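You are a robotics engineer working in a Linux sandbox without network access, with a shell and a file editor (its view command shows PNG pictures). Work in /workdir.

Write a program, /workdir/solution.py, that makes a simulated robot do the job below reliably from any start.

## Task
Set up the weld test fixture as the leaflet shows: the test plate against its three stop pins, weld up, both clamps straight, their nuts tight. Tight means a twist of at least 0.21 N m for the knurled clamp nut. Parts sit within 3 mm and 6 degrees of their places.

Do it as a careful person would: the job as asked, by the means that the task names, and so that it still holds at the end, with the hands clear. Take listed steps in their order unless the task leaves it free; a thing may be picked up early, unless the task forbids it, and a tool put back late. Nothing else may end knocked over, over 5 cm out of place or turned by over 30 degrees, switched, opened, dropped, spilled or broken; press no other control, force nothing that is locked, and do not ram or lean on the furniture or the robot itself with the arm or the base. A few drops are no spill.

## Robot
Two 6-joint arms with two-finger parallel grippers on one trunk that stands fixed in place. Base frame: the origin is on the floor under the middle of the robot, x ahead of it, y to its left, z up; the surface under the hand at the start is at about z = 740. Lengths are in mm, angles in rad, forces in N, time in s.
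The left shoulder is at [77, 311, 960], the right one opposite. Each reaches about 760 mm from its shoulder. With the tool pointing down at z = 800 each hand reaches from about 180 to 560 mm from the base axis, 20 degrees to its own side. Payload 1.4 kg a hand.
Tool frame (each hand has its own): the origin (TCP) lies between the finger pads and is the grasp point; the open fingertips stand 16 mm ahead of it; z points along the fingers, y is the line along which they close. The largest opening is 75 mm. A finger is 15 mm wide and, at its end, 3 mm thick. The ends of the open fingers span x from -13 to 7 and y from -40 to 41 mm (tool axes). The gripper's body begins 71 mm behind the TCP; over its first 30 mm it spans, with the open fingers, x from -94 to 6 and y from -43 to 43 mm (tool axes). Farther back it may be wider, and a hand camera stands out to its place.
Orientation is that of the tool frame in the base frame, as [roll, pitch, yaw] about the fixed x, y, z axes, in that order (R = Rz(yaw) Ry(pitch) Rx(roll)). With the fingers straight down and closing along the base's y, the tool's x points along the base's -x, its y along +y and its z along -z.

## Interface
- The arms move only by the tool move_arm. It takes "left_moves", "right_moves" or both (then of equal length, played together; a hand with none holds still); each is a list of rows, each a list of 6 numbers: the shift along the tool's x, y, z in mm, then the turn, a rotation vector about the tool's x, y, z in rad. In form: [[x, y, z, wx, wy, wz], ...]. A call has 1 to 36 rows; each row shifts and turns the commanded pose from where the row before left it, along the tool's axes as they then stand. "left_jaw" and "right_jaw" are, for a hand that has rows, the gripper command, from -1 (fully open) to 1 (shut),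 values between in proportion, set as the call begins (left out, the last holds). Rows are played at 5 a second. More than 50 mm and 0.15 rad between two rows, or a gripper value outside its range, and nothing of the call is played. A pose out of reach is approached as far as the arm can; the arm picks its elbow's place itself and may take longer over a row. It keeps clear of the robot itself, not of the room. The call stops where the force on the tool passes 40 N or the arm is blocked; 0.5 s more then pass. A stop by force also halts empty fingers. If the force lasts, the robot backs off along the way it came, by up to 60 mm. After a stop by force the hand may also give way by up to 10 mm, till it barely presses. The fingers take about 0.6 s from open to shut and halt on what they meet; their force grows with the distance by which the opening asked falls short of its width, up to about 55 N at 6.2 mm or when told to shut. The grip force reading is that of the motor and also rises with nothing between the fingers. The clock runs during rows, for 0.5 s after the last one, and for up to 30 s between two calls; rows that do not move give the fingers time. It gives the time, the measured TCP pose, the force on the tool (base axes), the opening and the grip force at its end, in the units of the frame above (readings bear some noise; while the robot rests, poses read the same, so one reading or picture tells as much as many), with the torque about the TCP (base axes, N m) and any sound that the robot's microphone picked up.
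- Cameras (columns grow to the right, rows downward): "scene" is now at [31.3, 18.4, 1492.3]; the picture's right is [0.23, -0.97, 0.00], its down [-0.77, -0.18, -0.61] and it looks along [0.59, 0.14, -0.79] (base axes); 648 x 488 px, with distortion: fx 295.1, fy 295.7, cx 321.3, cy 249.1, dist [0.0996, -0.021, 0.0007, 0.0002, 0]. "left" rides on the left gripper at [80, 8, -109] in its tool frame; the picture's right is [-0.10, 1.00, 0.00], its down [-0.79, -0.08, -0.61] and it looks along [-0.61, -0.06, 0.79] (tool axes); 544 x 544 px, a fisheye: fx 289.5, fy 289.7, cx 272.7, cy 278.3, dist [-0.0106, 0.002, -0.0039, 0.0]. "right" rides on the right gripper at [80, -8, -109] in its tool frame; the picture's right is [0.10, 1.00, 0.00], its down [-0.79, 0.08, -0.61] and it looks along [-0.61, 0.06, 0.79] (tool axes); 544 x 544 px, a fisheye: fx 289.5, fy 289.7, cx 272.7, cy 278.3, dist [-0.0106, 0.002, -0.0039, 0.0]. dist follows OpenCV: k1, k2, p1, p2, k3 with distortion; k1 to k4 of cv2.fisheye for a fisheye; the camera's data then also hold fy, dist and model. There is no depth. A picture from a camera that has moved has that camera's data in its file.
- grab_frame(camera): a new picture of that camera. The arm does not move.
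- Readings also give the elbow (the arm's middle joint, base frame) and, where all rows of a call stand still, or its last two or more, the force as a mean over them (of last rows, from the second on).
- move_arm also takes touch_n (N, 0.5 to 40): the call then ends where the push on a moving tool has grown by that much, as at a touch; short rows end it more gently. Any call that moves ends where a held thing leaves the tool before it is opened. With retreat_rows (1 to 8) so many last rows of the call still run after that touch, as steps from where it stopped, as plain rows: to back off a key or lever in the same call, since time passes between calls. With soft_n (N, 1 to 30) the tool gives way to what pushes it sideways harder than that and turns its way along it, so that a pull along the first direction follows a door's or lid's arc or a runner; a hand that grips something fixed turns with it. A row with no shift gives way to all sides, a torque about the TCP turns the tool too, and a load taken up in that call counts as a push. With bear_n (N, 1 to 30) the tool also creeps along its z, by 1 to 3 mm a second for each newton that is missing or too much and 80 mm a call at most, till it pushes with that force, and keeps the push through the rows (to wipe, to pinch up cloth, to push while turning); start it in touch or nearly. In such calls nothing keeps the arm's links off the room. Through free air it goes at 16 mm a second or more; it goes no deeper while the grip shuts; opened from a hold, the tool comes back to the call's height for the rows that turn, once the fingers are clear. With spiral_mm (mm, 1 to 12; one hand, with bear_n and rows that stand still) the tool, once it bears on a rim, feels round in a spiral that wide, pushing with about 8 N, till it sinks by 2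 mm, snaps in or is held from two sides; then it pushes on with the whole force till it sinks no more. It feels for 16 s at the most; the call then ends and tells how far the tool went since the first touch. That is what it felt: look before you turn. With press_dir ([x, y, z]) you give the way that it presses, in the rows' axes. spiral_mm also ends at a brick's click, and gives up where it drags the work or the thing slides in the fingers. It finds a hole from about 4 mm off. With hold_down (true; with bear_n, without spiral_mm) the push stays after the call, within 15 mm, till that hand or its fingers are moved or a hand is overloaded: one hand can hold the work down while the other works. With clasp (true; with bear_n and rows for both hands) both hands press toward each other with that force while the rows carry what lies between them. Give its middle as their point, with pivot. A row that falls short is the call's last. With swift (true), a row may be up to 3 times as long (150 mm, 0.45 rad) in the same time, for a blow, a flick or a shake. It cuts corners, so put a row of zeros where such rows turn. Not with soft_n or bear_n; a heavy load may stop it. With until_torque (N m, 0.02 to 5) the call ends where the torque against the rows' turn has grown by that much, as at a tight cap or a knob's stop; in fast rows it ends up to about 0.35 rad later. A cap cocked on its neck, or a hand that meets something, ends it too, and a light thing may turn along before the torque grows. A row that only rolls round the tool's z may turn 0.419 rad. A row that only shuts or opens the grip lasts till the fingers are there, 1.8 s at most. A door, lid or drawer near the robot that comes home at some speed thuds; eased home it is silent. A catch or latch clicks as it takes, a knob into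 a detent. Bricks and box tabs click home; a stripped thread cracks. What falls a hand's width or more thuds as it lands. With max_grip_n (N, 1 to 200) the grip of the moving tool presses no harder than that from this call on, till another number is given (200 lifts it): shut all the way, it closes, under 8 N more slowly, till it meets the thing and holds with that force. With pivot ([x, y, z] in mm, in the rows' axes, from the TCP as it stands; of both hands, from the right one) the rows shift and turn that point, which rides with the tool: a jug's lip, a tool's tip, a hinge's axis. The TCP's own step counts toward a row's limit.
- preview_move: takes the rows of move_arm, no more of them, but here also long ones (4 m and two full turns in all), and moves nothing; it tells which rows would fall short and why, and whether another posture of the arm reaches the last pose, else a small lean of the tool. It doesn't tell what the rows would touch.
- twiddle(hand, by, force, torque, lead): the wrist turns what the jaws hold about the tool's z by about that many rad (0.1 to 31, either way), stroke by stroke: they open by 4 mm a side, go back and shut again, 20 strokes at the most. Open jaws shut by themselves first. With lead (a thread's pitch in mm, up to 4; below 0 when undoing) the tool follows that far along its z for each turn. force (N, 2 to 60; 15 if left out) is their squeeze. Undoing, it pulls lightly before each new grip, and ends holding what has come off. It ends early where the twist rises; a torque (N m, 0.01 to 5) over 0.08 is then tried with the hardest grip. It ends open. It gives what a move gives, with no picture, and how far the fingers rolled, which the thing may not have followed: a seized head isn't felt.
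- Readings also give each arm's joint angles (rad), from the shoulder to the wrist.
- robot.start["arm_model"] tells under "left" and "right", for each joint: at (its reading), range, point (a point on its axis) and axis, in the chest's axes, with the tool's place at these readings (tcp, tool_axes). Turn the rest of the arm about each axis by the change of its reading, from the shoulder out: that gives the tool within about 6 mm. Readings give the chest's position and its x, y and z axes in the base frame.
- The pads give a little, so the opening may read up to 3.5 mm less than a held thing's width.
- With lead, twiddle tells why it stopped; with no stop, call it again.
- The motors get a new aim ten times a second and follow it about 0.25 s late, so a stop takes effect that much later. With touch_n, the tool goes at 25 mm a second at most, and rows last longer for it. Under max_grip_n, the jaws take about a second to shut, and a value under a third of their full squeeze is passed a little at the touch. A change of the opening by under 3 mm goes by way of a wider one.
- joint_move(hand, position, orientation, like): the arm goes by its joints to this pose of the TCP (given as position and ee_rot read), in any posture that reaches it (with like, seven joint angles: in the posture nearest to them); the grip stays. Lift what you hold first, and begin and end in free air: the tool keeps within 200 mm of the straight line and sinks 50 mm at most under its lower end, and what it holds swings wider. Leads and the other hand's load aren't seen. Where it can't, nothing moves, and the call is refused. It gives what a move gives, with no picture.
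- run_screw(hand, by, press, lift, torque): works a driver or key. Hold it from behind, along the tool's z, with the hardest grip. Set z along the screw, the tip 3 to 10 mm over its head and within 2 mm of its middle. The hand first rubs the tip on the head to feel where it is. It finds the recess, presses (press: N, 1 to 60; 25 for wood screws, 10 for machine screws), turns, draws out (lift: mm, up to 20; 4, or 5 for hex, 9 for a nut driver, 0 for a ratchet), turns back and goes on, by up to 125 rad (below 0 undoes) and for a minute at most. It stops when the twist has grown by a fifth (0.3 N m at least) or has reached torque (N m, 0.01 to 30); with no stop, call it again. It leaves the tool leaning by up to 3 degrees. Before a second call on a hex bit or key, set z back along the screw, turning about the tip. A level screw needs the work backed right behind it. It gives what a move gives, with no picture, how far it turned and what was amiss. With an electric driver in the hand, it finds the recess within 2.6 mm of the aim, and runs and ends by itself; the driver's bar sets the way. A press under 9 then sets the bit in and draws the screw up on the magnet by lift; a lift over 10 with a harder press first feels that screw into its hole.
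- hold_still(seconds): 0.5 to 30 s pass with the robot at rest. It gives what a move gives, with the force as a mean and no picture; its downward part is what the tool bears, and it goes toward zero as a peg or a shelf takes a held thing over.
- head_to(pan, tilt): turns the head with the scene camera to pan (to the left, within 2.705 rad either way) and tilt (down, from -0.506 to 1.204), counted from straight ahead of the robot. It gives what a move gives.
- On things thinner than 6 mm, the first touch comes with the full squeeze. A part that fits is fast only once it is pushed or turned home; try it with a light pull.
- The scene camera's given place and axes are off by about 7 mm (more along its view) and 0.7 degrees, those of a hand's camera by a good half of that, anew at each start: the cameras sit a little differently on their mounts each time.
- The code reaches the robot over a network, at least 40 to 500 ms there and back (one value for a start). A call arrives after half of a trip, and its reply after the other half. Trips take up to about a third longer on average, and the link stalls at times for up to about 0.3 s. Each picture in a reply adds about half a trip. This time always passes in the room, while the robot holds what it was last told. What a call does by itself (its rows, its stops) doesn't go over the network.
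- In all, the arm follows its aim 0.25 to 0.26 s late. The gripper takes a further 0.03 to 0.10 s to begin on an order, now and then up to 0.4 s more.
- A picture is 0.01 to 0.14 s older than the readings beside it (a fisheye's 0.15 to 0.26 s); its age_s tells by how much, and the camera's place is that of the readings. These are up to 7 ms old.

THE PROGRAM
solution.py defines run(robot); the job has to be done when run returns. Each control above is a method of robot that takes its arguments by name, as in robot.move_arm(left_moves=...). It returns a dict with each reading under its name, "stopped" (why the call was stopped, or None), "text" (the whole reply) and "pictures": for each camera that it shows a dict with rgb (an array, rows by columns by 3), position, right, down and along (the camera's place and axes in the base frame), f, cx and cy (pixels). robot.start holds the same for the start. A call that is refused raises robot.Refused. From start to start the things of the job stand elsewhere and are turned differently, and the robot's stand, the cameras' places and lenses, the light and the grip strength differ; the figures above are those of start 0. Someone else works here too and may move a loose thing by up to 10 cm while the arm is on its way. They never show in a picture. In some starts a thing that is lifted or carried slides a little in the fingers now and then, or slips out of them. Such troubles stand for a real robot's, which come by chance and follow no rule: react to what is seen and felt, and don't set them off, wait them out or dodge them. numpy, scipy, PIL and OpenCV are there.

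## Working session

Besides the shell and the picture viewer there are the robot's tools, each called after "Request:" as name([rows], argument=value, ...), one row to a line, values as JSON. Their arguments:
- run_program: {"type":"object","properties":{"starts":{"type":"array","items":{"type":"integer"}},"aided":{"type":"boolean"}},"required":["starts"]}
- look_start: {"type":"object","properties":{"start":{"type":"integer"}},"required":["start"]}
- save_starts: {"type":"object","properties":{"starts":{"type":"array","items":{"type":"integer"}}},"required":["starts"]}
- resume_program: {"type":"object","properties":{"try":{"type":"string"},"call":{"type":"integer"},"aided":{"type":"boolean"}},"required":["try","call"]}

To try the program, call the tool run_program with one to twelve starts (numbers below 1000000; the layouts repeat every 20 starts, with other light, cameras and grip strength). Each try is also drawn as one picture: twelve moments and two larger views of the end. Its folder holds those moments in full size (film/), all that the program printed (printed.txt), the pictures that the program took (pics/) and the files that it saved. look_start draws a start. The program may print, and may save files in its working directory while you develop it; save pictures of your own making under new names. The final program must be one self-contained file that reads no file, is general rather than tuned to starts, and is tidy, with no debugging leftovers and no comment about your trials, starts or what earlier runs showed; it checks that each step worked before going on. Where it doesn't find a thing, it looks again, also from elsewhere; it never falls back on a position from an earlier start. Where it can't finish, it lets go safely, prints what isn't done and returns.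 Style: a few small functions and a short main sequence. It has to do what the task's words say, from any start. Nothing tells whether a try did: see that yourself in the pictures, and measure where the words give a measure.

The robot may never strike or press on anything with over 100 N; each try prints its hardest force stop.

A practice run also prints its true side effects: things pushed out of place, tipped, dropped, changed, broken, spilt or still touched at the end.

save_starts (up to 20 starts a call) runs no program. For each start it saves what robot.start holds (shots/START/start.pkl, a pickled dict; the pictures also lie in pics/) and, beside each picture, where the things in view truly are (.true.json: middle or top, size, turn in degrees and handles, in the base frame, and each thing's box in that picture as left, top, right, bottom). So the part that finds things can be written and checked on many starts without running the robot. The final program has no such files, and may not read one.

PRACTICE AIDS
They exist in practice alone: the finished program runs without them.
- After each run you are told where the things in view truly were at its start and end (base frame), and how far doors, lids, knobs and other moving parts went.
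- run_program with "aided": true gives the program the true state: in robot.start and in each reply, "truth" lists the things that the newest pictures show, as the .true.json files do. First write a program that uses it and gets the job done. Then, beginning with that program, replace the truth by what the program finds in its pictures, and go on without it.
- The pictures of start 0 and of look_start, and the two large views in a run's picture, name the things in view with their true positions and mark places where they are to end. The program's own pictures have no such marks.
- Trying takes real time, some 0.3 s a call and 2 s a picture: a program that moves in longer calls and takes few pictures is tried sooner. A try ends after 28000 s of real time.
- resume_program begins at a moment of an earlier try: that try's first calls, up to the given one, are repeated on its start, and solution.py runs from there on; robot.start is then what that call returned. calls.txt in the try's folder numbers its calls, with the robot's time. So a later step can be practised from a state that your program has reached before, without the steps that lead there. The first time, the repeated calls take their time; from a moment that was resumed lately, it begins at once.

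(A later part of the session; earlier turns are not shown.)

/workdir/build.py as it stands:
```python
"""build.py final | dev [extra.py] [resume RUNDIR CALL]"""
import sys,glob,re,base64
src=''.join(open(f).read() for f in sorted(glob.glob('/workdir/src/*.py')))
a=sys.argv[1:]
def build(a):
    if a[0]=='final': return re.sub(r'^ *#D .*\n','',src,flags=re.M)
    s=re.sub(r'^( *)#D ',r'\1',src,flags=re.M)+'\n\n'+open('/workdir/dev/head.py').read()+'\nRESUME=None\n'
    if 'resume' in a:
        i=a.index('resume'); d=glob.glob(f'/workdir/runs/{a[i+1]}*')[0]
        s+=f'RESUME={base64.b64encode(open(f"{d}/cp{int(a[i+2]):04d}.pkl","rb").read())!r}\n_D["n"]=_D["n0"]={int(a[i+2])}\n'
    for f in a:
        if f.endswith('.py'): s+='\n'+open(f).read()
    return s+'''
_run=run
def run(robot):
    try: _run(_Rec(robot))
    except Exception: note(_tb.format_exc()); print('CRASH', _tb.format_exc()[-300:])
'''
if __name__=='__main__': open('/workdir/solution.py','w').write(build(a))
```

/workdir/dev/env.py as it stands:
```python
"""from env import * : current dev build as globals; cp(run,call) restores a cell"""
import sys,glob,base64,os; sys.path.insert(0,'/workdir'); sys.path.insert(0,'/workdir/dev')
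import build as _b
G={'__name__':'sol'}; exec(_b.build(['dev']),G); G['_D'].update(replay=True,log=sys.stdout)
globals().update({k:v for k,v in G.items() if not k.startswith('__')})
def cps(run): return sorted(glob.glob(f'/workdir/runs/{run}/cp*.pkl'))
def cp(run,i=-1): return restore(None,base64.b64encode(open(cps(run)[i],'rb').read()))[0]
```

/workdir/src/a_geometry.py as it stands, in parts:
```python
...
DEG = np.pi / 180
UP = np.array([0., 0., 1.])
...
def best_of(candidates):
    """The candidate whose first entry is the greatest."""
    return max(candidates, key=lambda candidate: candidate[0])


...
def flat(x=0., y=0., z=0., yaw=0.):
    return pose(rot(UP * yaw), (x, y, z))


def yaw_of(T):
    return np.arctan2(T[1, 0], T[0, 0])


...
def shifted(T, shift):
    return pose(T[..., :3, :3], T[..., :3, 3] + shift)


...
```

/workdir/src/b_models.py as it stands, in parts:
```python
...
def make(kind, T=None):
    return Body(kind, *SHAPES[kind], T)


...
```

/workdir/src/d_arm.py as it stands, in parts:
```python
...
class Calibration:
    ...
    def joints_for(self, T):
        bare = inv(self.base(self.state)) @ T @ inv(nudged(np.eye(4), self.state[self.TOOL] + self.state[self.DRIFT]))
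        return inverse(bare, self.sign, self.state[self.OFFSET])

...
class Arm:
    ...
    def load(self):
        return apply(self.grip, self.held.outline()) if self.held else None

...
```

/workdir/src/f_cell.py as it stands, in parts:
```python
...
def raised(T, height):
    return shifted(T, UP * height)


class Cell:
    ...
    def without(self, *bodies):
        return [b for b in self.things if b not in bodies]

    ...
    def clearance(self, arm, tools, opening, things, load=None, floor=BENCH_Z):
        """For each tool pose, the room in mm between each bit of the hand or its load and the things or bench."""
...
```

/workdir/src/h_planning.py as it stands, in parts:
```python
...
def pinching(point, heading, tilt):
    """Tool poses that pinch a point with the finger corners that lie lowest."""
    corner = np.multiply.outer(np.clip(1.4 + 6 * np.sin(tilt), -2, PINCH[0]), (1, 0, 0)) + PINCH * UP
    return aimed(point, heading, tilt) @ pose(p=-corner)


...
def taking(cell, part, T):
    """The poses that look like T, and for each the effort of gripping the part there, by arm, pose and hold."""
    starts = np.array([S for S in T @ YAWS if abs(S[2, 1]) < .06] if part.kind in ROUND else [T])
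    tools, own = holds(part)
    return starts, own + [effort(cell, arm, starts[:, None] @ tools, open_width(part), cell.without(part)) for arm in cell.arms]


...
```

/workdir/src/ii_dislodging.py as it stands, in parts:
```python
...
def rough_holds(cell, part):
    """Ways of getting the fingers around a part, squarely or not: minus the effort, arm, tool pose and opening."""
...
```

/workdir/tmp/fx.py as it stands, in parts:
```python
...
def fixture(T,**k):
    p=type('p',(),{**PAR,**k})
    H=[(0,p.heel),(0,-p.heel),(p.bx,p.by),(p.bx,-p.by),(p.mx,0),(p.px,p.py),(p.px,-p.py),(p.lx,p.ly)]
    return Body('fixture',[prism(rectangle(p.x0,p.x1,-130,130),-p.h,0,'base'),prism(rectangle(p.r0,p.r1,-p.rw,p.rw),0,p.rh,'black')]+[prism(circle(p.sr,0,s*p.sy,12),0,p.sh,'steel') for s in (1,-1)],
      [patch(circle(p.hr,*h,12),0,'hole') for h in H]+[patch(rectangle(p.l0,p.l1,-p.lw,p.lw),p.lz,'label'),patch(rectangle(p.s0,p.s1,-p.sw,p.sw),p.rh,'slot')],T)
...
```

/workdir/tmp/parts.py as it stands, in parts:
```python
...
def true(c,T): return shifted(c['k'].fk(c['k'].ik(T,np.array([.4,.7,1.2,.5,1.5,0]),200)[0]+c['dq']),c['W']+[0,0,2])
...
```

Request:
run_program(starts=[20,41,25,49,33,35,39,37,26,44,42,36])

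```text
start 20: the program ran to its end; ended at 298 s after 169 calls; force stops 0; side effects: none; picture: runs/018_start20/film.png
truly, at the start (base frame, mm): rest button middle [488.0, 308.0, 763.0], turned -116.0 degrees; rest button middle [469.0, 270.0, 763.0], turned -116.0 degrees; rest button middle [451.0, 232.0, 763.0], turned -116.0 degrees; stop pin middle [432.0, 194.0, 767.0], turned -116.0 degrees; stop pin middle [533.0, 286.0, 767.0], turned -116.0 degrees; stop pin middle [514.0, 248.0, 767.0], turned -116.0 degrees; heel post middle [496.0, 210.0, 769.0], turned -116.0 degrees; heel post middle [477.0, 173.0, 769.0], turned -116.0 degrees; welded test plate middle [721.0, 295.0, 747.0], turned -53.0 degrees; strap clamp middle [493.0, -179.0, 746.0], turned -79.0 degrees; thick washer middle [429.0, -148.0, 744.0], turned -66.0 degrees; strap clamp middle [623.0, -184.0, 746.0], turned -88.0 degrees; thick washer middle [527.0, -283.0, 744.0], turned -57.0 degrees; spark shield middle [699.0, -240.0, 785.0], turned -106.0 degrees; knurled clamp nut middle [443.0, -269.0, 750.0], turned -21.0 degrees; knurled clamp nut middle [597.0, -296.0, 750.0], turned 3.0 degrees
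truly, at the end (base frame, mm): rest button middle [488.0, 308.0, 763.0], turned -116.0 degrees; rest button middle [469.0, 270.0, 763.0], turned -116.0 degrees; rest button middle [451.0, 232.0, 763.0], turned -116.0 degrees; stop pin middle [432.0, 194.0, 767.0], turned -116.0 degrees; stop pin middle [533.0, 286.0, 767.0], turned -116.0 degrees; stop pin middle [514.0, 248.0, 767.0], turned -116.0 degrees; heel post middle [496.0, 210.0, 769.0], turned -116.0 degrees; heel post middle [477.0, 173.0, 769.0], turned -116.0 degrees; welded test plate middle [391.0, -4.0, 747.0], turned -41.0 degrees; strap clamp middle [493.0, -179.0, 746.0], turned -79.0 degrees; thick washer middle [429.0, -148.0, 744.0], turned -66.0 degrees; strap clamp middle [623.0, -184.0, 746.0], turned -88.0 degrees; thick washer middle [527.0, -283.0, 744.0], turned -57.0 degrees; spark shield middle [687.0, 49.0, 799.0], turned -90.0 degrees; knurled clamp nut middle [443.0, -269.0, 750.0], turned -21.0 degrees; knurled clamp nut middle [597.0, -296.0, 750.0], turned 3.0 degrees
The fixture is set up.

start 41: the program ran to its end; ended at 334 s after 199 calls; force stops 0; side effects: none; picture: runs/018_start41/film.png
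truly, at the start (base frame, mm): rest button middle [396.0, 329.0, 763.0], turned -109.0 degrees; rest button middle [382.0, 289.0, 763.0], turned -109.0 degrees; rest button middle [369.0, 249.0, 763.0], turned -109.0 degrees; stop pin middle [355.0, 209.0, 767.0], turned -109.0 degrees; stop pin middle [443.0, 312.0, 767.0], turned -109.0 degrees; stop pin middle [429.0, 273.0, 767.0], turned -109.0 degrees; heel post middle [416.0, 233.0, 769.0], turned -109.0 degrees; heel post middle [402.0, 193.0, 769.0], turned -109.0 degrees; welded test plate middle [619.0, 363.0, 747.0], turned -80.0 degrees; strap clamp middle [388.0, -34.0, 746.0], turned -79.0 degrees; thick washer middle [436.0, -214.0, 744.0], turned -98.0 degrees; strap clamp middle [456.0, -11.0, 746.0], turned -104.0 degrees; thick washer middle [587.0, -95.0, 744.0], turned -119.0 degrees; spark shield middle [644.0, -200.0, 785.0], turned -87.0 degrees; knurled clamp nut middle [397.0, -267.0, 750.0], turned -21.0 degrees; knurled clamp nut middle [492.0, -289.0, 750.0], turned 28.0 degrees
truly, at the end (base frame, mm): rest button middle [396.0, 329.0, 763.0], turned -109.0 degrees; rest button middle [382.0, 289.0, 763.0], turned -109.0 degrees; rest button middle [369.0, 249.0, 763.0], turned -109.0 degrees; stop pin middle [355.0, 209.0, 767.0], turned -109.0 degrees; stop pin middle [443.0, 312.0, 767.0], turned -109.0 degrees; stop pin middle [429.0, 273.0, 767.0], turned -109.0 degrees; heel post middle [416.0, 233.0, 769.0], turned -109.0 degrees; heel post middle [402.0, 193.0, 769.0], turned -109.0 degrees; welded test plate middle [351.0, 76.0, 747.0], turned -39.0 degrees; strap clamp middle [388.0, -34.0, 746.0], turned -79.0 degrees; thick washer middle [436.0, -214.0, 744.0],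 turned -98.0 degrees; strap clamp middle [456.0, -11.0, 746.0], turned -104.0 degrees; thick washer middle [587.0, -95.0, 744.0], turned -119.0 degrees; spark shield middle [638.0, 99.0, 799.0], turned -90.0 degrees; knurled clamp nut middle [397.0, -267.0, 750.0], turned -21.0 degrees; knurled clamp nut middle [492.0, -289.0, 750.0], turned 28.0 degrees
The fixture is set up.

start 25: the program ran to its end; ended at 318 s after 179 calls; force stops 0; side effects: none; picture: runs/018_start25/film.png
truly, at the start (base frame, mm): rest button middle [389.0, 329.0, 763.0], turned -100.0 degrees; rest button middle [381.0, 288.0, 763.0], turned -100.0 degrees; rest button middle [374.0, 246.0, 763.0], turned -100.0 degrees; stop pin middle [367.0, 205.0, 767.0], turned -100.0 degrees; stop pin middle [438.0, 320.0, 767.0], turned -100.0 degrees; stop pin middle [431.0, 279.0, 767.0], turned -100.0 degrees; heel post middle [424.0, 238.0, 769.0], turned -100.0 degrees; heel post middle [416.0, 196.0, 769.0], turned -100.0 degrees; welded test plate middle [665.0, 368.0, 747.0], turned -78.0 degrees; strap clamp middle [418.0, -2.0, 746.0], turned -60.0 degrees; thick washer middle [440.0, -145.0, 744.0], turned -86.0 degrees; strap clamp middle [527.0, -111.0, 746.0], turned -67.0 degrees; thick washer middle [584.0, -126.0, 744.0], turned -122.0 degrees; spark shield middle [690.0, -197.0, 785.0], turned -87.0 degrees; knurled clamp nut middle [373.0, -146.0, 750.0], turned 27.0 degrees; knurled clamp nut middle [513.0, -299.0, 750.0], turned -22.0 degrees
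truly, at the end (base frame, mm): rest button middle [389.0, 329.0, 763.0], turned -100.0 degrees; rest button middle [381.0, 288.0, 763.0], turned -100.0 degrees; rest button middle [374.0, 246.0, 763.0], turned -100.0 degrees; stop pin middle [367.0, 205.0, 767.0], turned -100.0 degrees; stop pin middle [438.0, 320.0, 767.0], turned -100.0 degrees; stop pin middle [431.0, 279.0, 767.0], turned -100.0 degrees; heel post middle [424.0, 238.0, 769.0], turned -100.0 degrees; heel post middle [416.0, 196.0, 769.0], turned -100.0 degrees; welded test plate middle [336.0, -39.0, 747.0], turned -84.0 degrees; strap clamp middle [418.0, -2.0, 746.0], turned -60.0 degrees; thick washer middle [440.0, -145.0, 744.0], turned -86.0 degrees; strap clamp middle [527.0, -111.0, 746.0], turned -67.0 degrees; thick washer middle [584.0, -126.0, 744.0], turned -122.0 degrees; spark shield middle [636.0, 99.0, 799.0], turned -90.0 degrees; knurled clamp nut middle [373.0, -146.0, 750.0], turned 27.0 degrees; knurled clamp nut middle [513.0, -299.0, 750.0], turned -22.0 degrees
The fixture is set up.

start 49: the program ran to its end; ended at 375 s after 178 calls; force stops 0; side effects: none; picture: runs/018_start49/film.png
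truly, at the start (base frame, mm): rest button middle [488.0, 262.0, 763.0], turned -109.0 degrees; rest button middle [475.0, 222.0, 763.0], turned -109.0 degrees; rest button middle [461.0, 183.0, 763.0], turned -109.0 degrees; stop pin middle [447.0, 143.0, 767.0], turned -109.0 degrees; stop pin middle [536.0, 246.0, 767.0], turned -109.0 degrees; stop pin middle [522.0, 206.0, 767.0], turned -109.0 degrees; heel post middle [508.0, 166.0, 769.0], turned -109.0 degrees; heel post middle [494.0, 127.0, 769.0], turned -109.0 degrees; welded test plate middle [649.0, 284.0, 747.0], turned -74.0 degrees; strap clamp middle [441.0, -153.0, 746.0], turned -95.0 degrees; thick washer middle [621.0, -205.0, 744.0], turned -109.0 degrees; strap clamp middle [490.0, -216.0, 746.0], turned -83.0 degrees; thick washer middle [621.0, -282.0, 744.0], turned -113.0 degrees; spark shield middle [737.0, -300.0, 785.0], turned -84.0 degrees; knurled clamp nut middle [479.0, -321.0, 750.0], turned -18.0 degrees; knurled clamp nut middle [555.0, -353.0, 750.0], turned -1.0 degrees
truly, at the end (base frame, mm): rest button middle [488.0, 262.0, 763.0], turned -109.0 degrees; rest button middle [475.0, 222.0, 763.0], turned -109.0 degrees; rest button middle [461.0, 183.0, 763.0], turned -109.0 degrees; stop pin middle [447.0, 143.0, 767.0], turned -109.0 degrees; stop pin middle [536.0, 246.0, 767.0], turned -109.0 degrees; stop pin middle [522.0, 206.0, 767.0], turned -109.0 degrees; heel post middle [508.0, 166.0, 769.0], turned -109.0 degrees; heel post middle [494.0, 127.0, 769.0], turned -109.0 degrees; welded test plate middle [398.0, -12.0, 747.0], turned -44.0 degrees; strap clamp middle [441.0, -153.0, 746.0], turned -95.0 degrees; thick washer middle [621.0, -205.0, 744.0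], turned -109.0 degrees; strap clamp middle [490.0, -216.0, 746.0], turned -83.0 degrees; thick washer middle [621.0, -282.0, 744.0], turned -113.0 degrees; spark shield middle [686.0, -1.0, 799.0], turned 90.0 degrees; knurled clamp nut middle [479.0, -321.0, 750.0], turned -18.0 degrees; knurled clamp nut middle [555.0, -353.0, 750.0], turned -1.0 degrees
The fixture is set up.

start 33: the program ran to its end; ended at 199 s after 125 calls; force stops 0; side effects: none; picture: runs/018_start33/film.png
truly, at the start (base frame, mm): rest button middle [446.0, 308.0, 763.0], turned -99.0 degrees; rest button middle [439.0, 266.0, 763.0], turned -99.0 degrees; rest button middle [433.0, 225.0, 763.0], turned -99.0 degrees; stop pin middle [427.0, 183.0, 767.0], turned -99.0 degrees; stop pin middle [495.0, 300.0, 767.0], turned -99.0 degrees; stop pin middle [489.0, 259.0, 767.0], turned -99.0 degrees; heel post middle [482.0, 217.0, 769.0], turned -99.0 degrees; heel post middle [476.0, 176.0, 769.0], turned -99.0 degrees; welded test plate middle [680.0, 283.0, 747.0], turned -49.0 degrees; strap clamp middle [528.0, -113.0, 746.0], turned -50.0 degrees; thick washer middle [526.0, -182.0, 744.0], turned -104.0 degrees; strap clamp middle [610.0, -182.0, 746.0], turned -78.0 degrees; thick washer middle [586.0, -265.0, 744.0], turned -82.0 degrees; spark shield middle [713.0, -232.0, 785.0], turned -63.0 degrees; knurled clamp nut middle [461.0, -328.0, 750.0], turned -11.0 degrees; knurled clamp nut middle [532.0, -300.0, 750.0], turned -19.0 degrees
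truly, at the end (base frame, mm): rest button middle [446.0, 308.0, 763.0], turned -99.0 degrees; rest button middle [439.0, 266.0, 763.0], turned -99.0 degrees; rest button middle [433.0, 225.0, 763.0], turned -99.0 degrees; stop pin middle [427.0, 183.0, 767.0], turned -99.0 degrees; stop pin middle [495.0, 300.0, 767.0], turned -99.0 degrees; stop pin middle [489.0, 259.0, 767.0], turned -99.0 degrees; heel post middle [482.0, 217.0, 769.0], turned -99.0 degrees; heel post middle [476.0, 176.0, 769.0], turned -99.0 degrees; welded test plate middle [680.0, 283.0, 747.0], turned -49.0 degrees; strap clamp middle [528.0, -113.0, 746.0], turned -50.0 degrees; thick washer middle [526.0, -182.0, 744.0], turned -104.0 degrees; strap clamp middle [610.0, -182.0, 746.0], turned -78.0 degrees; thick washer middle [586.0, -265.0, 744.0], turned -82.0 degrees; spark shield middle [687.0, 49.0, 799.0], turned 90.0 degrees; knurled clamp nut middle [461.0, -328.0, 750.0], turned -11.0 degrees; knurled clamp nut middle [532.0, -300.0, 750.0], turned -19.0 degrees
The fixture is set up.

start 35: the program ran to its end; ended at 303 s after 156 calls; force stops 0; side effects: none; picture: runs/018_start35/film.png
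truly, at the start (base frame, mm): rest button middle [402.0, 319.0, 763.0], turned -75.0 degrees; rest button middle [412.0, 278.0, 763.0], turned -75.0 degrees; rest button middle [423.0, 237.0, 763.0], turned -75.0 degrees; stop pin middle [434.0, 197.0, 767.0], turned -75.0 degrees; stop pin middle [450.0, 331.0, 767.0], turned -75.0 degrees; stop pin middle [461.0, 291.0, 767.0], turned -75.0 degrees; heel post middle [471.0, 250.0, 769.0], turned -75.0 degrees; heel post middle [482.0, 209.0, 769.0], turned -75.0 degrees; welded test plate middle [640.0, 220.0, 747.0], turned -88.0 degrees; strap clamp middle [445.0, -108.0, 746.0], turned -108.0 degrees; thick washer middle [389.0, -210.0, 744.0], turned -113.0 degrees; strap clamp middle [450.0, -211.0, 746.0], turned -89.0 degrees; thick washer middle [540.0, -263.0, 744.0], turned -118.0 degrees; spark shield middle [689.0, -261.0, 785.0], turned -86.0 degrees; knurled clamp nut middle [432.0, -331.0, 750.0], turned 8.0 degrees; knurled clamp nut middle [580.0, -406.0, 750.0], turned -4.0 degrees
truly, at the end (base frame, mm): rest button middle [402.0, 319.0, 763.0], turned -75.0 degrees; rest button middle [412.0, 278.0, 763.0], turned -75.0 degrees; rest button middle [423.0, 237.0, 763.0], turned -75.0 degrees; stop pin middle [434.0, 197.0, 767.0], turned -75.0 degrees; stop pin middle [450.0, 331.0, 767.0], turned -75.0 degrees; stop pin middle [461.0, 291.0, 767.0], turned -75.0 degrees; heel post middle [471.0, 250.0, 769.0], turned -75.0 degrees; heel post middle [482.0, 209.0, 769.0], turned -75.0 degrees; welded test plate middle [404.0, -2.0, 747.0], turned -41.0 degrees; strap clamp middle [445.0, -108.0, 746.0], turned -108.0 degrees; thick washer middle [389.0, -210.0, 744.0], turned -113.0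 degrees; strap clamp middle [450.0, -211.0, 746.0], turned -89.0 degrees; thick washer middle [540.0, -263.0, 744.0], turned -118.0 degrees; spark shield middle [636.0, -1.0, 799.0], turned -90.0 degrees; knurled clamp nut middle [432.0, -331.0, 750.0], turned 8.0 degrees; knurled clamp nut middle [580.0, -406.0, 750.0], turned -4.0 degrees
The fixture is set up.

start 39: the program ran to its end; ended at 360 s after 158 calls; force stops 0; side effects: none; picture: runs/018_start39/film.png
truly, at the start (base frame, mm): rest button middle [472.0, 342.0, 763.0], turned -109.0 degrees; rest button middle [458.0, 302.0, 763.0], turned -109.0 degrees; rest button middle [445.0, 263.0, 763.0], turned -109.0 degrees; stop pin middle [431.0, 223.0, 767.0], turned -109.0 degrees; stop pin middle [519.0, 326.0, 767.0], turned -109.0 degrees; stop pin middle [506.0, 286.0, 767.0], turned -109.0 degrees; heel post middle [492.0, 246.0, 769.0], turned -109.0 degrees; heel post middle [478.0, 207.0, 769.0], turned -109.0 degrees; welded test plate middle [699.0, 274.0, 747.0], turned -79.0 degrees; strap clamp middle [542.0, -166.0, 746.0], turned -77.0 degrees; thick washer middle [479.0, -197.0, 744.0], turned -78.0 degrees; strap clamp middle [601.0, -183.0, 746.0], turned -90.0 degrees; thick washer middle [599.0, -289.0, 744.0], turned -116.0 degrees; spark shield middle [700.0, -267.0, 785.0], turned -85.0 degrees; knurled clamp nut middle [412.0, -264.0, 750.0], turned -10.0 degrees; knurled clamp nut middle [487.0, -278.0, 750.0], turned 16.0 degrees
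truly, at the end (base frame, mm): rest button middle [472.0, 342.0, 763.0], turned -109.0 degrees; rest button middle [458.0, 302.0, 763.0], turned -109.0 degrees; rest button middle [445.0, 263.0, 763.0], turned -109.0 degrees; stop pin middle [431.0, 223.0, 767.0], turned -109.0 degrees; stop pin middle [519.0, 326.0, 767.0], turned -109.0 degrees; stop pin middle [506.0, 286.0, 767.0], turned -109.0 degrees; heel post middle [492.0, 246.0, 769.0], turned -109.0 degrees; heel post middle [478.0, 207.0, 769.0], turned -109.0 degrees; welded test plate middle [396.0, -13.0, 747.0], turned -49.0 degrees; strap clamp middle [542.0, -166.0, 746.0], turned -77.0 degrees; thick washer middle [479.0, -197.0, 744.0], turned -78.0 degrees; strap clamp middle [601.0, -183.0, 746.0], turned -90.0 degrees; thick washer middle [599.0, -289.0, 744.0], turned -116.0 degrees; spark shield middle [687.0, 49.0, 799.0], turned 90.0 degrees; knurled clamp nut middle [412.0, -264.0, 750.0], turned -10.0 degrees; knurled clamp nut middle [487.0, -278.0, 750.0], turned 16.0 degrees
The fixture is set up.

start 37: the program ran to its end; ended at 230 s after 129 calls; force stops 0; side effects: none; picture: runs/018_start37/film.png
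truly, at the start (base frame, mm): rest button middle [479.0, 296.0, 763.0], turned -116.0 degrees; rest button middle [461.0, 258.0, 763.0], turned -116.0 degrees; rest button middle [442.0, 220.0, 763.0], turned -116.0 degrees; stop pin middle [424.0, 182.0, 767.0], turned -116.0 degrees; stop pin middle [524.0, 274.0, 767.0], turned -116.0 degrees; stop pin middle [506.0, 236.0, 767.0], turned -116.0 degrees; heel post middle [487.0, 198.0, 769.0], turned -116.0 degrees; heel post middle [469.0, 161.0, 769.0], turned -116.0 degrees; welded test plate middle [635.0, 260.0, 747.0], turned -74.0 degrees; strap clamp middle [387.0, -153.0, 746.0], turned -80.0 degrees; thick washer middle [566.0, -342.0, 744.0], turned -57.0 degrees; strap clamp middle [468.0, -134.0, 746.0], turned -65.0 degrees; thick washer middle [678.0, -176.0, 744.0], turned -114.0 degrees; spark shield middle [669.0, -298.0, 785.0], turned -101.0 degrees; knurled clamp nut middle [408.0, -350.0, 750.0], turned -32.0 degrees; knurled clamp nut middle [506.0, -373.0, 750.0], turned 21.0 degrees
truly, at the end (base frame, mm): rest button middle [479.0, 296.0, 763.0], turned -116.0 degrees; rest button middle [461.0, 258.0, 763.0], turned -116.0 degrees; rest button middle [442.0, 220.0, 763.0], turned -116.0 degrees; stop pin middle [424.0, 182.0, 767.0], turned -116.0 degrees; stop pin middle [524.0, 274.0, 767.0], turned -116.0 degrees; stop pin middle [506.0, 236.0, 767.0], turned -116.0 degrees; heel post middle [487.0, 198.0, 769.0], turned -116.0 degrees; heel post middle [469.0, 161.0, 769.0], turned -116.0 degrees; welded test plate middle [635.0, 260.0, 747.0], turned -74.0 degrees; strap clamp middle [387.0, -153.0, 746.0], turned -80.0 degrees; thick washer middle [566.0, -342.0, 744.0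], turned -57.0 degrees; strap clamp middle [468.0, -134.0, 746.0], turned -65.0 degrees; thick washer middle [678.0, -176.0, 744.0], turned -114.0 degrees; spark shield middle [634.0, -1.0, 799.0], turned -90.0 degrees; knurled clamp nut middle [408.0, -350.0, 750.0], turned -32.0 degrees; knurled clamp nut middle [506.0, -373.0, 750.0], turned 21.0 degrees
The fixture is set up.

start 26: the program ran to its end; ended at 333 s after 181 calls; force stops 0; side effects: none; picture: runs/018_start26/film.png
truly, at the start (base frame, mm): rest button middle [435.0, 316.0, 763.0], turned -56.0 degrees; rest button middle [459.0, 281.0, 763.0], turned -56.0 degrees; rest button middle [482.0, 246.0, 763.0], turned -56.0 degrees; stop pin middle [506.0, 211.0, 767.0], turned -56.0 degrees; stop pin middle [477.0, 344.0, 767.0], turned -56.0 degrees; stop pin middle [500.0, 309.0, 767.0], turned -56.0 degrees; heel post middle [524.0, 274.0, 769.0], turned -56.0 degrees; heel post middle [547.0, 239.0, 769.0], turned -56.0 degrees; welded test plate middle [652.0, 212.0, 747.0], turned -103.0 degrees; strap clamp middle [370.0, -103.0, 746.0], turned -75.0 degrees; thick washer middle [386.0, -213.0, 744.0], turned -63.0 degrees; strap clamp middle [455.0, -145.0, 746.0], turned -93.0 degrees; thick washer middle [471.0, -258.0, 744.0], turned -66.0 degrees; spark shield middle [651.0, -303.0, 785.0], turned -90.0 degrees; knurled clamp nut middle [628.0, -424.0, 750.0], turned 1.0 degrees; knurled clamp nut middle [524.0, -238.0, 750.0], turned 25.0 degrees
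truly, at the end (base frame, mm): rest button middle [435.0, 316.0, 763.0], turned -56.0 degrees; rest button middle [459.0, 281.0, 763.0], turned -56.0 degrees; rest button middle [482.0, 246.0, 763.0], turned -56.0 degrees; stop pin middle [506.0, 211.0, 767.0], turned -56.0 degrees; stop pin middle [477.0, 344.0, 767.0], turned -56.0 degrees; stop pin middle [500.0, 309.0, 767.0], turned -56.0 degrees; heel post middle [524.0, 274.0, 769.0], turned -56.0 degrees; heel post middle [547.0, 239.0, 769.0], turned -56.0 degrees; welded test plate middle [413.0, 29.0, 747.0], turned 136.0 degrees; strap clamp middle [370.0, -103.0, 746.0], turned -75.0 degrees; thick washer middle [386.0, -213.0, 744.0], turned -63.0 degrees; strap clamp middle [455.0, -145.0, 746.0], turned -93.0 degrees; thick washer middle [471.0, -258.0, 744.0], turned -66.0 degrees; spark shield middle [637.0, -1.0, 799.0], turned -90.0 degrees; knurled clamp nut middle [628.0, -424.0, 750.0], turned 1.0 degrees; knurled clamp nut middle [524.0, -238.0, 750.0], turned 25.0 degrees
The fixture is set up.

start 44: the program ran to its end; ended at 260 s after 151 calls; force stops 0; side effects: none; picture: runs/018_start44/film.png
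truly, at the start (base frame, mm): rest button middle [485.0, 366.0, 763.0], turned -87.0 degrees; rest button middle [487.0, 324.0, 763.0], turned -87.0 degrees; rest button middle [489.0, 282.0, 763.0], turned -87.0 degrees; stop pin middle [492.0, 240.0, 767.0], turned -87.0 degrees; stop pin middle [534.0, 369.0, 767.0], turned -87.0 degrees; stop pin middle [537.0, 327.0, 767.0], turned -87.0 degrees; heel post middle [539.0, 285.0, 769.0], turned -87.0 degrees; heel post middle [542.0, 243.0, 769.0], turned -87.0 degrees; welded test plate middle [694.0, 289.0, 747.0], turned -69.0 degrees; strap clamp middle [511.0, -231.0, 746.0], turned -82.0 degrees; thick washer middle [397.0, -184.0, 744.0], turned -55.0 degrees; strap clamp middle [574.0, -210.0, 746.0], turned -115.0 degrees; thick washer middle [572.0, -339.0, 744.0], turned -56.0 degrees; spark shield middle [657.0, -307.0, 785.0], turned -103.0 degrees; knurled clamp nut middle [557.0, -427.0, 750.0], turned 8.0 degrees; knurled clamp nut middle [495.0, -396.0, 750.0], turned -21.0 degrees
truly, at the end (base frame, mm): rest button middle [485.0, 366.0, 763.0], turned -87.0 degrees; rest button middle [487.0, 324.0, 763.0], turned -87.0 degrees; rest button middle [489.0, 282.0, 763.0], turned -87.0 degrees; stop pin middle [492.0, 240.0, 767.0], turned -87.0 degrees; stop pin middle [534.0, 369.0, 767.0], turned -87.0 degrees; stop pin middle [537.0, 327.0, 767.0], turned -87.0 degrees; heel post middle [539.0, 285.0, 769.0], turned -87.0 degrees; heel post middle [542.0, 243.0, 769.0], turned -87.0 degrees; welded test plate middle [397.0, -4.0, 747.0], turned -44.0 degrees; strap clamp middle [511.0, -231.0, 746.0], turned -82.0 degrees; thick washer middle [397.0, -184.0, 744.0], turned -55.0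 degrees; strap clamp middle [574.0, -210.0, 746.0], turned -115.0 degrees; thick washer middle [572.0, -339.0, 744.0], turned -56.0 degrees; spark shield middle [636.0, -1.0, 799.0], turned -90.0 degrees; knurled clamp nut middle [557.0, -427.0, 750.0], turned 8.0 degrees; knurled clamp nut middle [495.0, -396.0, 750.0], turned -21.0 degrees
The fixture is set up.

start 42: the program ran to its end; ended at 323 s after 157 calls; force stops 0; side effects: none; picture: runs/018_start42/film.png
truly, at the start (base frame, mm): rest button middle [395.0, 353.0, 763.0], turned -86.0 degrees; rest button middle [398.0, 311.0, 763.0], turned -86.0 degrees; rest button middle [400.0, 269.0, 763.0], turned -86.0 degrees; stop pin middle [403.0, 227.0, 767.0], turned -86.0 degrees; stop pin middle [445.0, 356.0, 767.0], turned -86.0 degrees; stop pin middle [447.0, 314.0, 767.0], turned -86.0 degrees; heel post middle [450.0, 272.0, 769.0], turned -86.0 degrees; heel post middle [453.0, 231.0, 769.0], turned -86.0 degrees; welded test plate middle [604.0, 208.0, 747.0], turned -86.0 degrees; strap clamp middle [382.0, -170.0, 746.0], turned -58.0 degrees; thick washer middle [572.0, -204.0, 744.0], turned -69.0 degrees; strap clamp middle [486.0, -231.0, 746.0], turned -76.0 degrees; thick washer middle [491.0, -309.0, 744.0], turned -97.0 degrees; spark shield middle [659.0, -274.0, 785.0], turned -64.0 degrees; knurled clamp nut middle [425.0, -350.0, 750.0], turned -31.0 degrees; knurled clamp nut middle [562.0, -368.0, 750.0], turned -13.0 degrees
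truly, at the end (base frame, mm): rest button middle [395.0, 353.0, 763.0], turned -86.0 degrees; rest button middle [398.0, 311.0, 763.0], turned -86.0 degrees; rest button middle [400.0, 269.0, 763.0], turned -86.0 degrees; stop pin middle [403.0, 227.0, 767.0], turned -86.0 degrees; stop pin middle [445.0, 356.0, 767.0], turned -86.0 degrees; stop pin middle [447.0, 314.0, 767.0], turned -86.0 degrees; heel post middle [450.0, 272.0, 769.0], turned -86.0 degrees; heel post middle [453.0, 231.0, 769.0], turned -86.0 degrees; welded test plate middle [604.0, 208.0, 747.0], turned -86.0 degrees; strap clamp middle [382.0, -170.0, 746.0], turned -58.0 degrees; thick washer middle [572.0, -204.0, 744.0], turned -69.0 degrees; strap clamp middle [486.0, -231.0, 746.0], turned -76.0 degrees; thick washer middle [491.0, -309.0, 744.0], turned -97.0 degrees; spark shield middle [634.0, -1.0, 799.0], turned 90.0 degrees; knurled clamp nut middle [425.0, -350.0, 750.0], turned -31.0 degrees; knurled clamp nut middle [562.0, -368.0, 750.0], turned -13.0 degrees
The fixture is set up.

start 36: the program ran to its end; ended at 311 s after 177 calls; force stops 0; side effects: none; picture: runs/018_start36/film.png
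truly, at the start (base frame, mm): rest button middle [417.0, 303.0, 763.0], turned -76.0 degrees; rest button middle [427.0, 262.0, 763.0], turned -76.0 degrees; rest button middle [437.0, 221.0, 763.0], turned -76.0 degrees; stop pin middle [447.0, 181.0, 767.0], turned -76.0 degrees; stop pin middle [466.0, 315.0, 767.0], turned -76.0 degrees; stop pin middle [476.0, 274.0, 767.0], turned -76.0 degrees; heel post middle [486.0, 233.0, 769.0], turned -76.0 degrees; heel post middle [496.0, 193.0, 769.0], turned -76.0 degrees; welded test plate middle [678.0, 255.0, 747.0], turned -90.0 degrees; strap clamp middle [432.0, -203.0, 746.0], turned -44.0 degrees; thick washer middle [463.0, -307.0, 744.0], turned -91.0 degrees; strap clamp middle [547.0, -230.0, 746.0], turned -70.0 degrees; thick washer middle [566.0, -304.0, 744.0], turned -66.0 degrees; spark shield middle [666.0, -302.0, 785.0], turned -71.0 degrees; knurled clamp nut middle [466.0, -401.0, 750.0], turned -22.0 degrees; knurled clamp nut middle [580.0, -355.0, 750.0], turned 24.0 degrees
truly, at the end (base frame, mm): rest button middle [417.0, 303.0, 763.0], turned -76.0 degrees; rest button middle [427.0, 262.0, 763.0], turned -76.0 degrees; rest button middle [437.0, 221.0, 763.0], turned -76.0 degrees; stop pin middle [447.0, 181.0, 767.0], turned -76.0 degrees; stop pin middle [466.0, 315.0, 767.0], turned -76.0 degrees; stop pin middle [476.0, 274.0, 767.0], turned -76.0 degrees; heel post middle [486.0, 233.0, 769.0], turned -76.0 degrees; heel post middle [496.0, 193.0, 769.0], turned -76.0 degrees; welded test plate middle [417.0, -18.0, 747.0], turned -37.0 degrees; strap clamp middle [432.0, -203.0, 746.0], turned -44.0 degrees; thick washer middle [463.0, -307.0, 744.0], turned -91.0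 degrees; strap clamp middle [547.0, -230.0, 746.0], turned -70.0 degrees; thick washer middle [566.0, -304.0, 744.0], turned -66.0 degrees; spark shield middle [638.0, -1.0, 799.0], turned 90.0 degrees; knurled clamp nut middle [466.0, -401.0, 750.0], turned -22.0 degrees; knurled clamp nut middle [580.0, -355.0, 750.0], turned 24.0 degrees
The fixture is set up.
```

```bash
cd /workdir; for r in runs/018_*; do echo "== ${r:9}"; grep -h -E "TROUBLE|SOUND|STOPPED|dislodge|shove|  push |PLATE|  lean|slid|seen|STAND|shield plan" $r/log.txt | cut -c1-110 | sed -e 's/np.float64//g' -e 's/\([0-9]\.[0-9]\)[0-9]*/\1/g' -e 's/  */ /g'; echo "   ends x$(grep -c ' ends' $r/log.txt)" $(grep RESULT $r/log.txt); done
```

```text
== start20
54 dislodge square 841.2 rough 2.0 left [742 293 746] h-34 t51 63.2
79 PLATE take 0.4
79 shield plan 1.9 7.3 turn -13.0 [ 687 -295 806] h60 t69 [676 -10 826] h79 t72
91 lean [ 0. 0. 13. -0.1 -28. -0. ]
123 seen [-76. -0.2 -4.3 74. -0.5 -3.4]
167 STAND [ -7.6 -5.9 -0. 0. 0. -13.3]
   ends x7 163 RESULT shield [-0.2 -0.1 -1.2 -0.1 1.5 -0.3]
== start25
55 dislodge square inf rough 7.8 left [638 386 746] h-42 t51 75
80 PLATE take 0.6
80 shield plan 5.6 2.9 turn -25.0 [ 657 -250 806] h68 t75 [609 44 832] h88 t7
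90 lean [ 0. 0. 13. 0. -8. -0.]
123 seen [-75.9 -0.8 -11.4 74.1 -1.9 -10.3]
160 STAND [ 8.1 -7.4 0. -0. 0. 154.3]
160 push stand right 34.3 mm cost 1.4 [-9 1 -5] h-7 t45
176 STAND [ 25.5 -12.4 0. -0. 0. 168.2]
   ends x8 156 RESULT shield [-0.1 -0.8 -1.9 -0.2 -0.3 -0. ]
== start26
55 dislodge square inf rough 5.4 left [651 210 746] h47 t42 73.8
78 PLATE take 0.5
78 shield plan 6.7 3.9 turn -29.0 [ 634 -360 806] h61 t72 [623 -
90 lean [ 0. 0. 13. -0. -12. 0.]
122 seen [-75.2 -0.1 -6.1 74.8 0.8 -3.6]
162 STAND [ 9.7 -9.9 0. -0. 0. 150.6]
162 push stand right 41.8 mm cost 1.6 [-10 2 -5] h-7 t45
178 STAND [ 31.5 -15.4 0. -0. 0. 167.3]
   ends x7 158 RESULT shield [ 0.2 -1. -1. -0.7 0.8 0.2]
== start33
54 PLATE take 1.0
54 shield plan 2.0 5.4 turn 13.0 [ 653 -195 806] h-49 t63 [644 -13 830] h80 t6
64 lean [ 0. 0. 13. 0. -20. 0.]
98 seen [-76. -0.2 -5.4 74. -0. -5.3]
123 STAND [-9.5 -1.8 -0. -0. -0. 11.9]
   ends x5 119 RESULT shield [-0.4 -1. -0.8 -0.7 1.9 -0.2]
== start35
55 dislodge square inf rough 2.6 left [643 214 746] h-70 t48 63.2
80 PLATE take 0.4
80 shield plan 7.9 2.9 turn -31.0 [ 684 -321 806] h63 t75 [636 -63 833] h89 t75
90 lean [ 0. 0. 13. 0. -6. -0.]
123 seen [-76. -0.2 -11.8 74. 0.4 -11. ]
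140 STAND [ 15.9 1.5 -0. 0. 0. -31.9]
140 push stand right 46.8 mm cost 1.4 [-9 2 -5] h-10 t45
155 STAND [ 37.2 -16.9 -0. -0. 0. -12.5]
   ends x3 136 RESULT shield [ 2.2 -0.9 -2.6 -0.4 -0.3 -1.2]
== start36
55 dislodge square inf rough 9.0 left [684 287 749] h-54 t54 75
79 PLATE take 0.4
79 shield plan 1.8 3.7 turn 9.0 [ 645 -238 806] h-62 t60 [631 -45 832] h83 t61
89 lean [ 0. 0. 13. 0. -12. -0.]
124 seen [-76.2 0.6 -6.1 73.7 0.9 -4. ]
175 STAND [-2.5 2. 0. 0. 0. 9.5]
   ends x10 171 RESULT shield [-0.2 -1.1 -0.3 0.3 2.3 0. ]
== start37
55 PLATE take 2.2
55 shield plan 3.3 3.0 turn -17.0 [ 626 -358 806] h62 t69 [617 -67 832] h86 t6
65 lean [ 0. 0. 13. -0.1 -8. 0. ]
97 seen [-75.5 -1.3 -15.1 74.5 -0.4 -12.8]
126 STAND [ -2.1 -5.3 -0. 0. 0. -17.2]
   ends x6 122 RESULT shield [-1. -0.8 -1.8 0.3 -2.8 0.7]
== start39
54 dislodge square inf rough 5.0 left [719 280 746] h-49 t51 73.8
78 PLATE take 0.4
78 shield plan 6.5 6.0 turn 29.0 [ 693 -217 806] h-54 t72 [683 
88 lean [ 0. 0. 13. 0.1 -22. -0. ]
123 seen [-74.1 0.5 -6. 75.7 5.2 -0. ]
140 STAND [ 8.4 0.4 0. -0. -0. 29.5]
140 push stand right 41.9 mm cost 2.1 [-9 -3 -5] h12 t45
156 STAND [30.3 8.3 0. -0. -0. 12. ]
   ends x3 136 RESULT shield [ 0.2 -1.3 -1.6 0. -0.3 -0.1]
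== start41
56 dislodge square inf rough 2.8 left [615 363 746] h-62 t36 63.2
84 PLATE take 0.4
84 shield plan 4.3 4.6 turn -21.0 [ 627 -253 806] h72 t72 [619 43 831] h85 t73
94 lean [ 0. 0. 13. 0.1 -18. -0. ]
128 seen [-76.8 -0.5 -5.8 73.2 -1.2 -5.3]
183 STAND [ 1.6 -8. -0. -0. 0. 158.6]
183 push stand right 25.7 mm cost 1.3 [-9 2 -5] h-10 t45
198 STAND [ 14.9 -8.4 -0. -0. 0. 169.7]
   ends x10 179 RESULT shield [-0.5 -1.2 -1.2 0.2 2.3 -0.2]
== start42
56 PLATE take 2.1
56 shield plan 1.5 4.2 turn 9.0 [ 629 -249 806] h-55 t60 [619 -74 831] h83 t61
68 lean [ 0. 0. 13. 0.2 -14. 0. ]
104 seen [-75.9 -0.5 -7.3 74.1 0.2 -6.2]
154 STAND [-3.1 -3.7 -0. 0. -0. 8.1]
   ends x10 150 RESULT shield [-0.2 -0.4 -2.1 0. -3. -0.2]
== start44
54 dislodge square inf rough 2.3 left [706 297 746] h-51 t51 63.2
78 PLATE take 0.4
78 shield plan 2.8 3.9 turn -14.9 [ 645 -360 806] h62 t69 [638 
88 lean [ 0. 0. 13. 0.2 -12. -0. ]
123 seen [-76.1 0.4 -8. 73.9 1.1 -5.9]
148 STAND [ -3. -5.9 0. 0. 0. -15.1]
   ends x5 144 RESULT shield [ 0.2 -0.9 -2. 0.2 -0.4 -0. ]
== start49
54 dislodge square inf rough 1.5 left [656 292 746] h-61 t45 62.1
79 PLATE take 0.4
79 shield plan 11.8 6.2 turn 41.0 [ 734 -243 806] h-43 t69 [674 -51 829] h82 t71
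91 lean [ 0. 0. 13. 0.1 -22. -0. ]
124 seen [-76.1 -0.5 -4. 73.9 -0.2 -3. ]
157 STAND [27. 10.6 0. 0. -0. 41. ]
157 push stand right 65.0 mm cost 7.1 [-9 -3 -6] h9 t51
175 STAND [59.8 28.8 0. 0. -0. 14.8]
   ends x7 153 RESULT shield [-0.3 -1.4 -1.8 -0.1 -0.2 -0.2]
```

```bash
cd /workdir && export OMP_NUM_THREADS=1 OPENBLAS_NUM_THREADS=1 && rm -f tmp/a.png && python3 - <<'E'
from PIL import Image
im=Image.open('/workdir/runs/012_start38/film.png'); print(im.size)
w,h=im.size; im.crop((0,int(h*.55),w,h)).save('/workdir/tmp/a.png')
E
cat > tmp/t7.py <<'E'
import sys; sys.path.insert(0,'/workdir/dev')
from env import *
cell=cp('012_start38'); part=next(b for b in cell.without(*cell.placed) if b.kind=='nut')
print(part.T[:3,3],[(b.kind,b.T[:3,3],yaw_of(b.T)/DEG) for b in cell.things if b.kind in('shield','fixture','leaflet')])
arm=cell.right
for h in range(-90,91,10):
    tl=np.arange(10,80,5); tools=pinching(part.T[:3,3]+UP*12,h*DEG,tl*DEG)
    sp=arm.calibration.joints_for(tools)[1]; room=cell.clearance(arm,tools,42,cell.without(part)).min(1)
    print('%4d'%h,' '.join('%5.0f'%r if s>-.06 else '    .' for r,s in zip(room,sp)))
E
python3 tmp/t7.py
```

```text
(1280, 1000)
[ 684.9 -232.8  740. ] [('fixture', array([564.6,  11.3, 762. ]), np.float64(0.07116679983747326)), ('leaflet', array([718. , 120.2, 740. ]), np.float64(-5.472516458956415)), ('shield', array([ 621.1, -236.4,  748. ]), np.float64(-92.70984280845472))]
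 -90     .     .     .     .     .     .     .     .     .     .     .     .     .     .
 -80     .     .     .     .     .     .     .     .     .     .     .     .     .     .
 -70     .     .     .     .     .     .     .     .     .     .     .     .     .     .
 -60     .     .     .     .     .     .     .     .     .     .     .     .     .     .
 -50     .     .     .     .     .     .     .     .     .   -20   -24   -26   -40   -54
 -40     .     .     .     .     .     .     .   -17   -21   -25   -21   -26   -40   -54
 -30     .     .     .     .     .     .   -15   -19   -21   -24   -24   -26   -40   -54
 -20     .     .     .     .     .     .   -11   -16   -21   -25   -23   -26   -40   -54
 -10     .     .     .     .     .    -6   -10   -15   -21   -21   -19   -26   -40   -54
   0     .     .     .     .     .    -6   -10   -15   -21   -18   -19   -26   -40   -54
  10     .     .     .     .     .    -6   -10   -15   -21   -25   -19   -26   -40   -54
  20     .     .     .     .     .    -8   -14   -18   -21   -26   -25   -26   -40   -54
  30     .     .     .     .     .     .   -17   -18   -21   -22   -25   -26   -40   -54
  40     .     .     .     .     .     .   -18   -17   -20   -24   -25   -26   -40   -54
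  50     .     .     .     .     .     .     .   -18   -21   -21   -19   -26   -40   -54
  60     .     .     .     .     .     .     .     .     .   -23   -26   -26   -40   -54
  70     .     .     .     .     .     .     .     .     .     .     .     .     .     .
  80     .     .     .     .     .     .     .     .     .     .     .     .     .     .
  90     .     .     .     .     .     .     .     .     .     .     .     .     .     .
```

View /workdir/tmp/a.png

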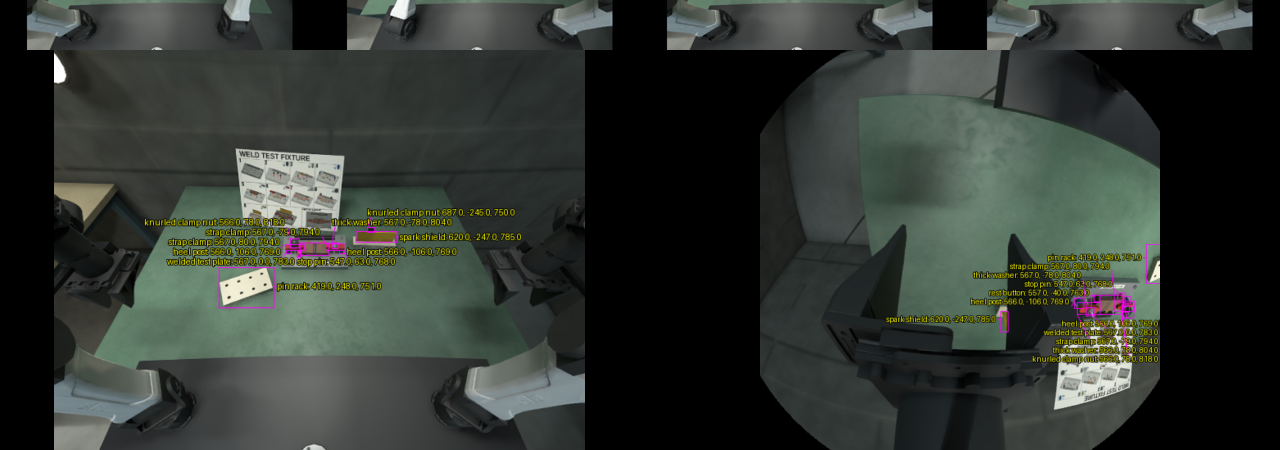

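```bash
cd /workdir && export OMP_NUM_THREADS=1 OPENBLAS_NUM_THREADS=1 && cat > tmp/t8.py <<'E'
import sys,json; sys.path.insert(0,'/workdir/dev')
from env import *
K={'rest button':'button','stop pin':'pin','heel post':'post','welded test plate':'plate','strap clamp':'clamp','thick washer':'washer','spark shield':'shield','knurled clamp nut':'nut','pin rack':'rack'}
FX={0:(617,50),1:(567,100),5:(567,100),9:(617,0),13:(617,50),19:(617,50),3:(567,50)}
for L in range(20):
  items=json.load(open(glob.glob(f'/workdir/shots/{L}/pics/*scene*.true.json')[0]))['things']
  if L==0: print(set(i['name'] for i in items))
  out=[]
  for run in ('012_start31','012_start35'):
    cell=cp(run,0); cell.fixture.T=flat(*FX.get(L,(567,0)),762); cell.things=[cell.things[0],cell.fixture]
    for i in items:
        if i['name'] in K:
            k=K[i['name']]; b=make(k,flat(i['centre'][0]+8,i['centre'][1],dict(rack=762,shield=748,button=762,pin=762,post=762).get(k,740),i['yaw']*DEG)); cell.things.append(b)
            if k=='shield': cell.things.append(make('stand',raised(b.T,14)))
    o=[]
    for k in ('plate','clamp','washer','nut'):
        for b in [b for b in cell.things if b.kind==k]:
            c=taking(cell,b,b.T)[1].min()
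            if c>8: o.append('%s(%d,%d) %.0f/%.0f'%(k,*b.T[:2,3],min(c,999),-best_of(rough_holds(cell,b))[0]))
            cell.things.remove(b)
    out.append(' '.join(o))
  print(L,sum(i['name'] in K for i in items),' | '.join(out))
E
python3 tmp/t8.py
```

```text
{'rest button', 'stop pin', 'welded test plate', 'heel post', 'spark shield', 'knurled clamp nut', 'strap clamp', 'thick washer'}
0 16 plate(729,295) 999/4 clamp(631,-184) 999/3 | plate(729,295) 999/3 clamp(631,-184) 999/3
1 16 plate(627,363) 999/3 | plate(627,363) 999/3
2 16 plate(612,208) 999/2 | plate(612,208) 999/2
3 16  | 
4 16 plate(702,289) 999/4 | plate(702,289) 999/3
5 16 plate(673,368) 999/6 | plate(673,368) 999/5
6 16 plate(660,212) 999/10 | plate(660,212) 999/6
7 16 plate(648,220) 999/4 | plate(648,220) 999/2
8 16 plate(600,307) 999/2 | plate(600,307) 999/2
9 16 plate(657,284) 999/2 | plate(657,284) 999/2
10 16 plate(659,249) 999/2 | plate(659,249) 999/2
11 16 plate(605,265) 999/2 | 
12 16 plate(675,303) 999/2 | plate(675,303) 999/1
13 16 clamp(618,-182) 999/4 | clamp(618,-182) 999/3
14 16  | 
15 16 plate(648,220) 999/3 | plate(648,220) 999/3
16 16 plate(686,255) 999/9 | plate(686,255) 999/8
17 16 plate(643,260) 999/1 | plate(643,260) 999/1
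18 16 nut(695,-245) 111/29 | nut(695,-245) 64/12
19 16 plate(707,274) 999/8 clamp(609,-183) 999/2 | plate(707,274) 999/6 clamp(609,-183) 999/2
```

```bash
cd /workdir && rm -f tmp/a.png; cat dev/pics.py | head -30; grep STAND runs/018_start49/log.txt runs/018_start33/log.txt; python3 dev/pics.py 018_start49:157 018_start33:123; cat > tmp/t7.py <<'E'
import sys; sys.path.insert(0,'/workdir/dev')
from env import *
cell=cp('012_start38'); part=next(b for b in cell.without(*cell.placed) if b.kind=='nut')
sh=[b for b in cell.things if b.kind in('shield','stand')]; T0=[b.T for b in sh]
for dy in (0,-40,-80,-120):
  o=[]
  for dx in range(0,-130,-10):
    for b,T in zip(sh,T0): b.T=shifted(T,(dx,dy,0))
    o.append('%5.1f'%min(taking(cell,part,part.T)[1].min(),999))
  print(dy,*o)
E
OMP_NUM_THREADS=1 python3 tmp/t7.py
```

```text
"""pics.py RUN:call[:x:y:w] ... -> tmp/a.png (picture taken at that call)"""
import sys; sys.path.insert(0,'/workdir/dev')
from replay import *
import re
def picture(run,call):
    d=rundir(run); R=records(d); m=re.search(r'_D\["n0"\]=(\d+)',open(d+'/solution.py').read()); n0=int(m[1]) if m else 0
    pics=sorted(glob.glob(d+'/pics/*.png'),key=lambda p:int(os.path.basename(p).split('_')[0]))
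    i=n0-1
    for n,k,r in R:
        i+=1+(r.get('extra',0) if isinstance(r,dict) else 0)
        for c in (r['pictures'] if isinstance(r,dict) else ()):
            p=next(p for p in pics if p.endswith(c+'.png')); pics.remove(p)
            if i>=call: return p,c
if __name__=='__main__':
    ims=[]
    for a in sys.argv[1:]:
        a=a.split(':'); p,c=picture(a[0],int(a[1])); im=cv2.imread(p)[...,::-1]
        if c!='scene': im=im[::-1,::-1]
        x,y,w=map(int,a[2:]) if len(a)>2 else (im.shape[1]//2,im.shape[0]//2,min(im.shape[:2]))
        sc=500/w; im=cv2.warpAffine(np.ascontiguousarray(im),np.array([[sc,0,250-x*sc],[0,sc,250-y*sc]]),(500,500),flags=cv2.INTER_CUBIC); im=((im/255)**.75*255).astype(np.uint8)
        cv2.putText(im,':'.join(a[:2]),(5,20),0,.6,(255,255,0),2); ims.append(im)
    sheet(ims,3)
runs/018_start49/log.txt:157   STAND [27.  10.6  0.   0.  -0.  41. ]
runs/018_start49/log.txt:175   STAND [59.8 28.8  0.   0.  -0.  14.8]
runs/018_start33/log.txt:123   STAND [-9.5 -1.8 -0.  -0.  -0.  11.9]
0  64.0   4.2   0.2   0.3   0.6   0.6   0.6   0.5   0.4   0.2   0.2   0.1   0.1
-40  64.3  14.8   0.2   0.3   0.4   0.4   0.4   0.3   0.3   0.3   0.2   0.1   0.1
-80  63.7  22.5   0.2   0.2   0.1   0.1   0.2   0.2   0.2   0.1   0.1   0.1   0.1
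-120   0.7   0.3   0.1   0.1   0.1   0.1   0.1   0.1   0.1   0.1   0.1   0.1   0.1
```

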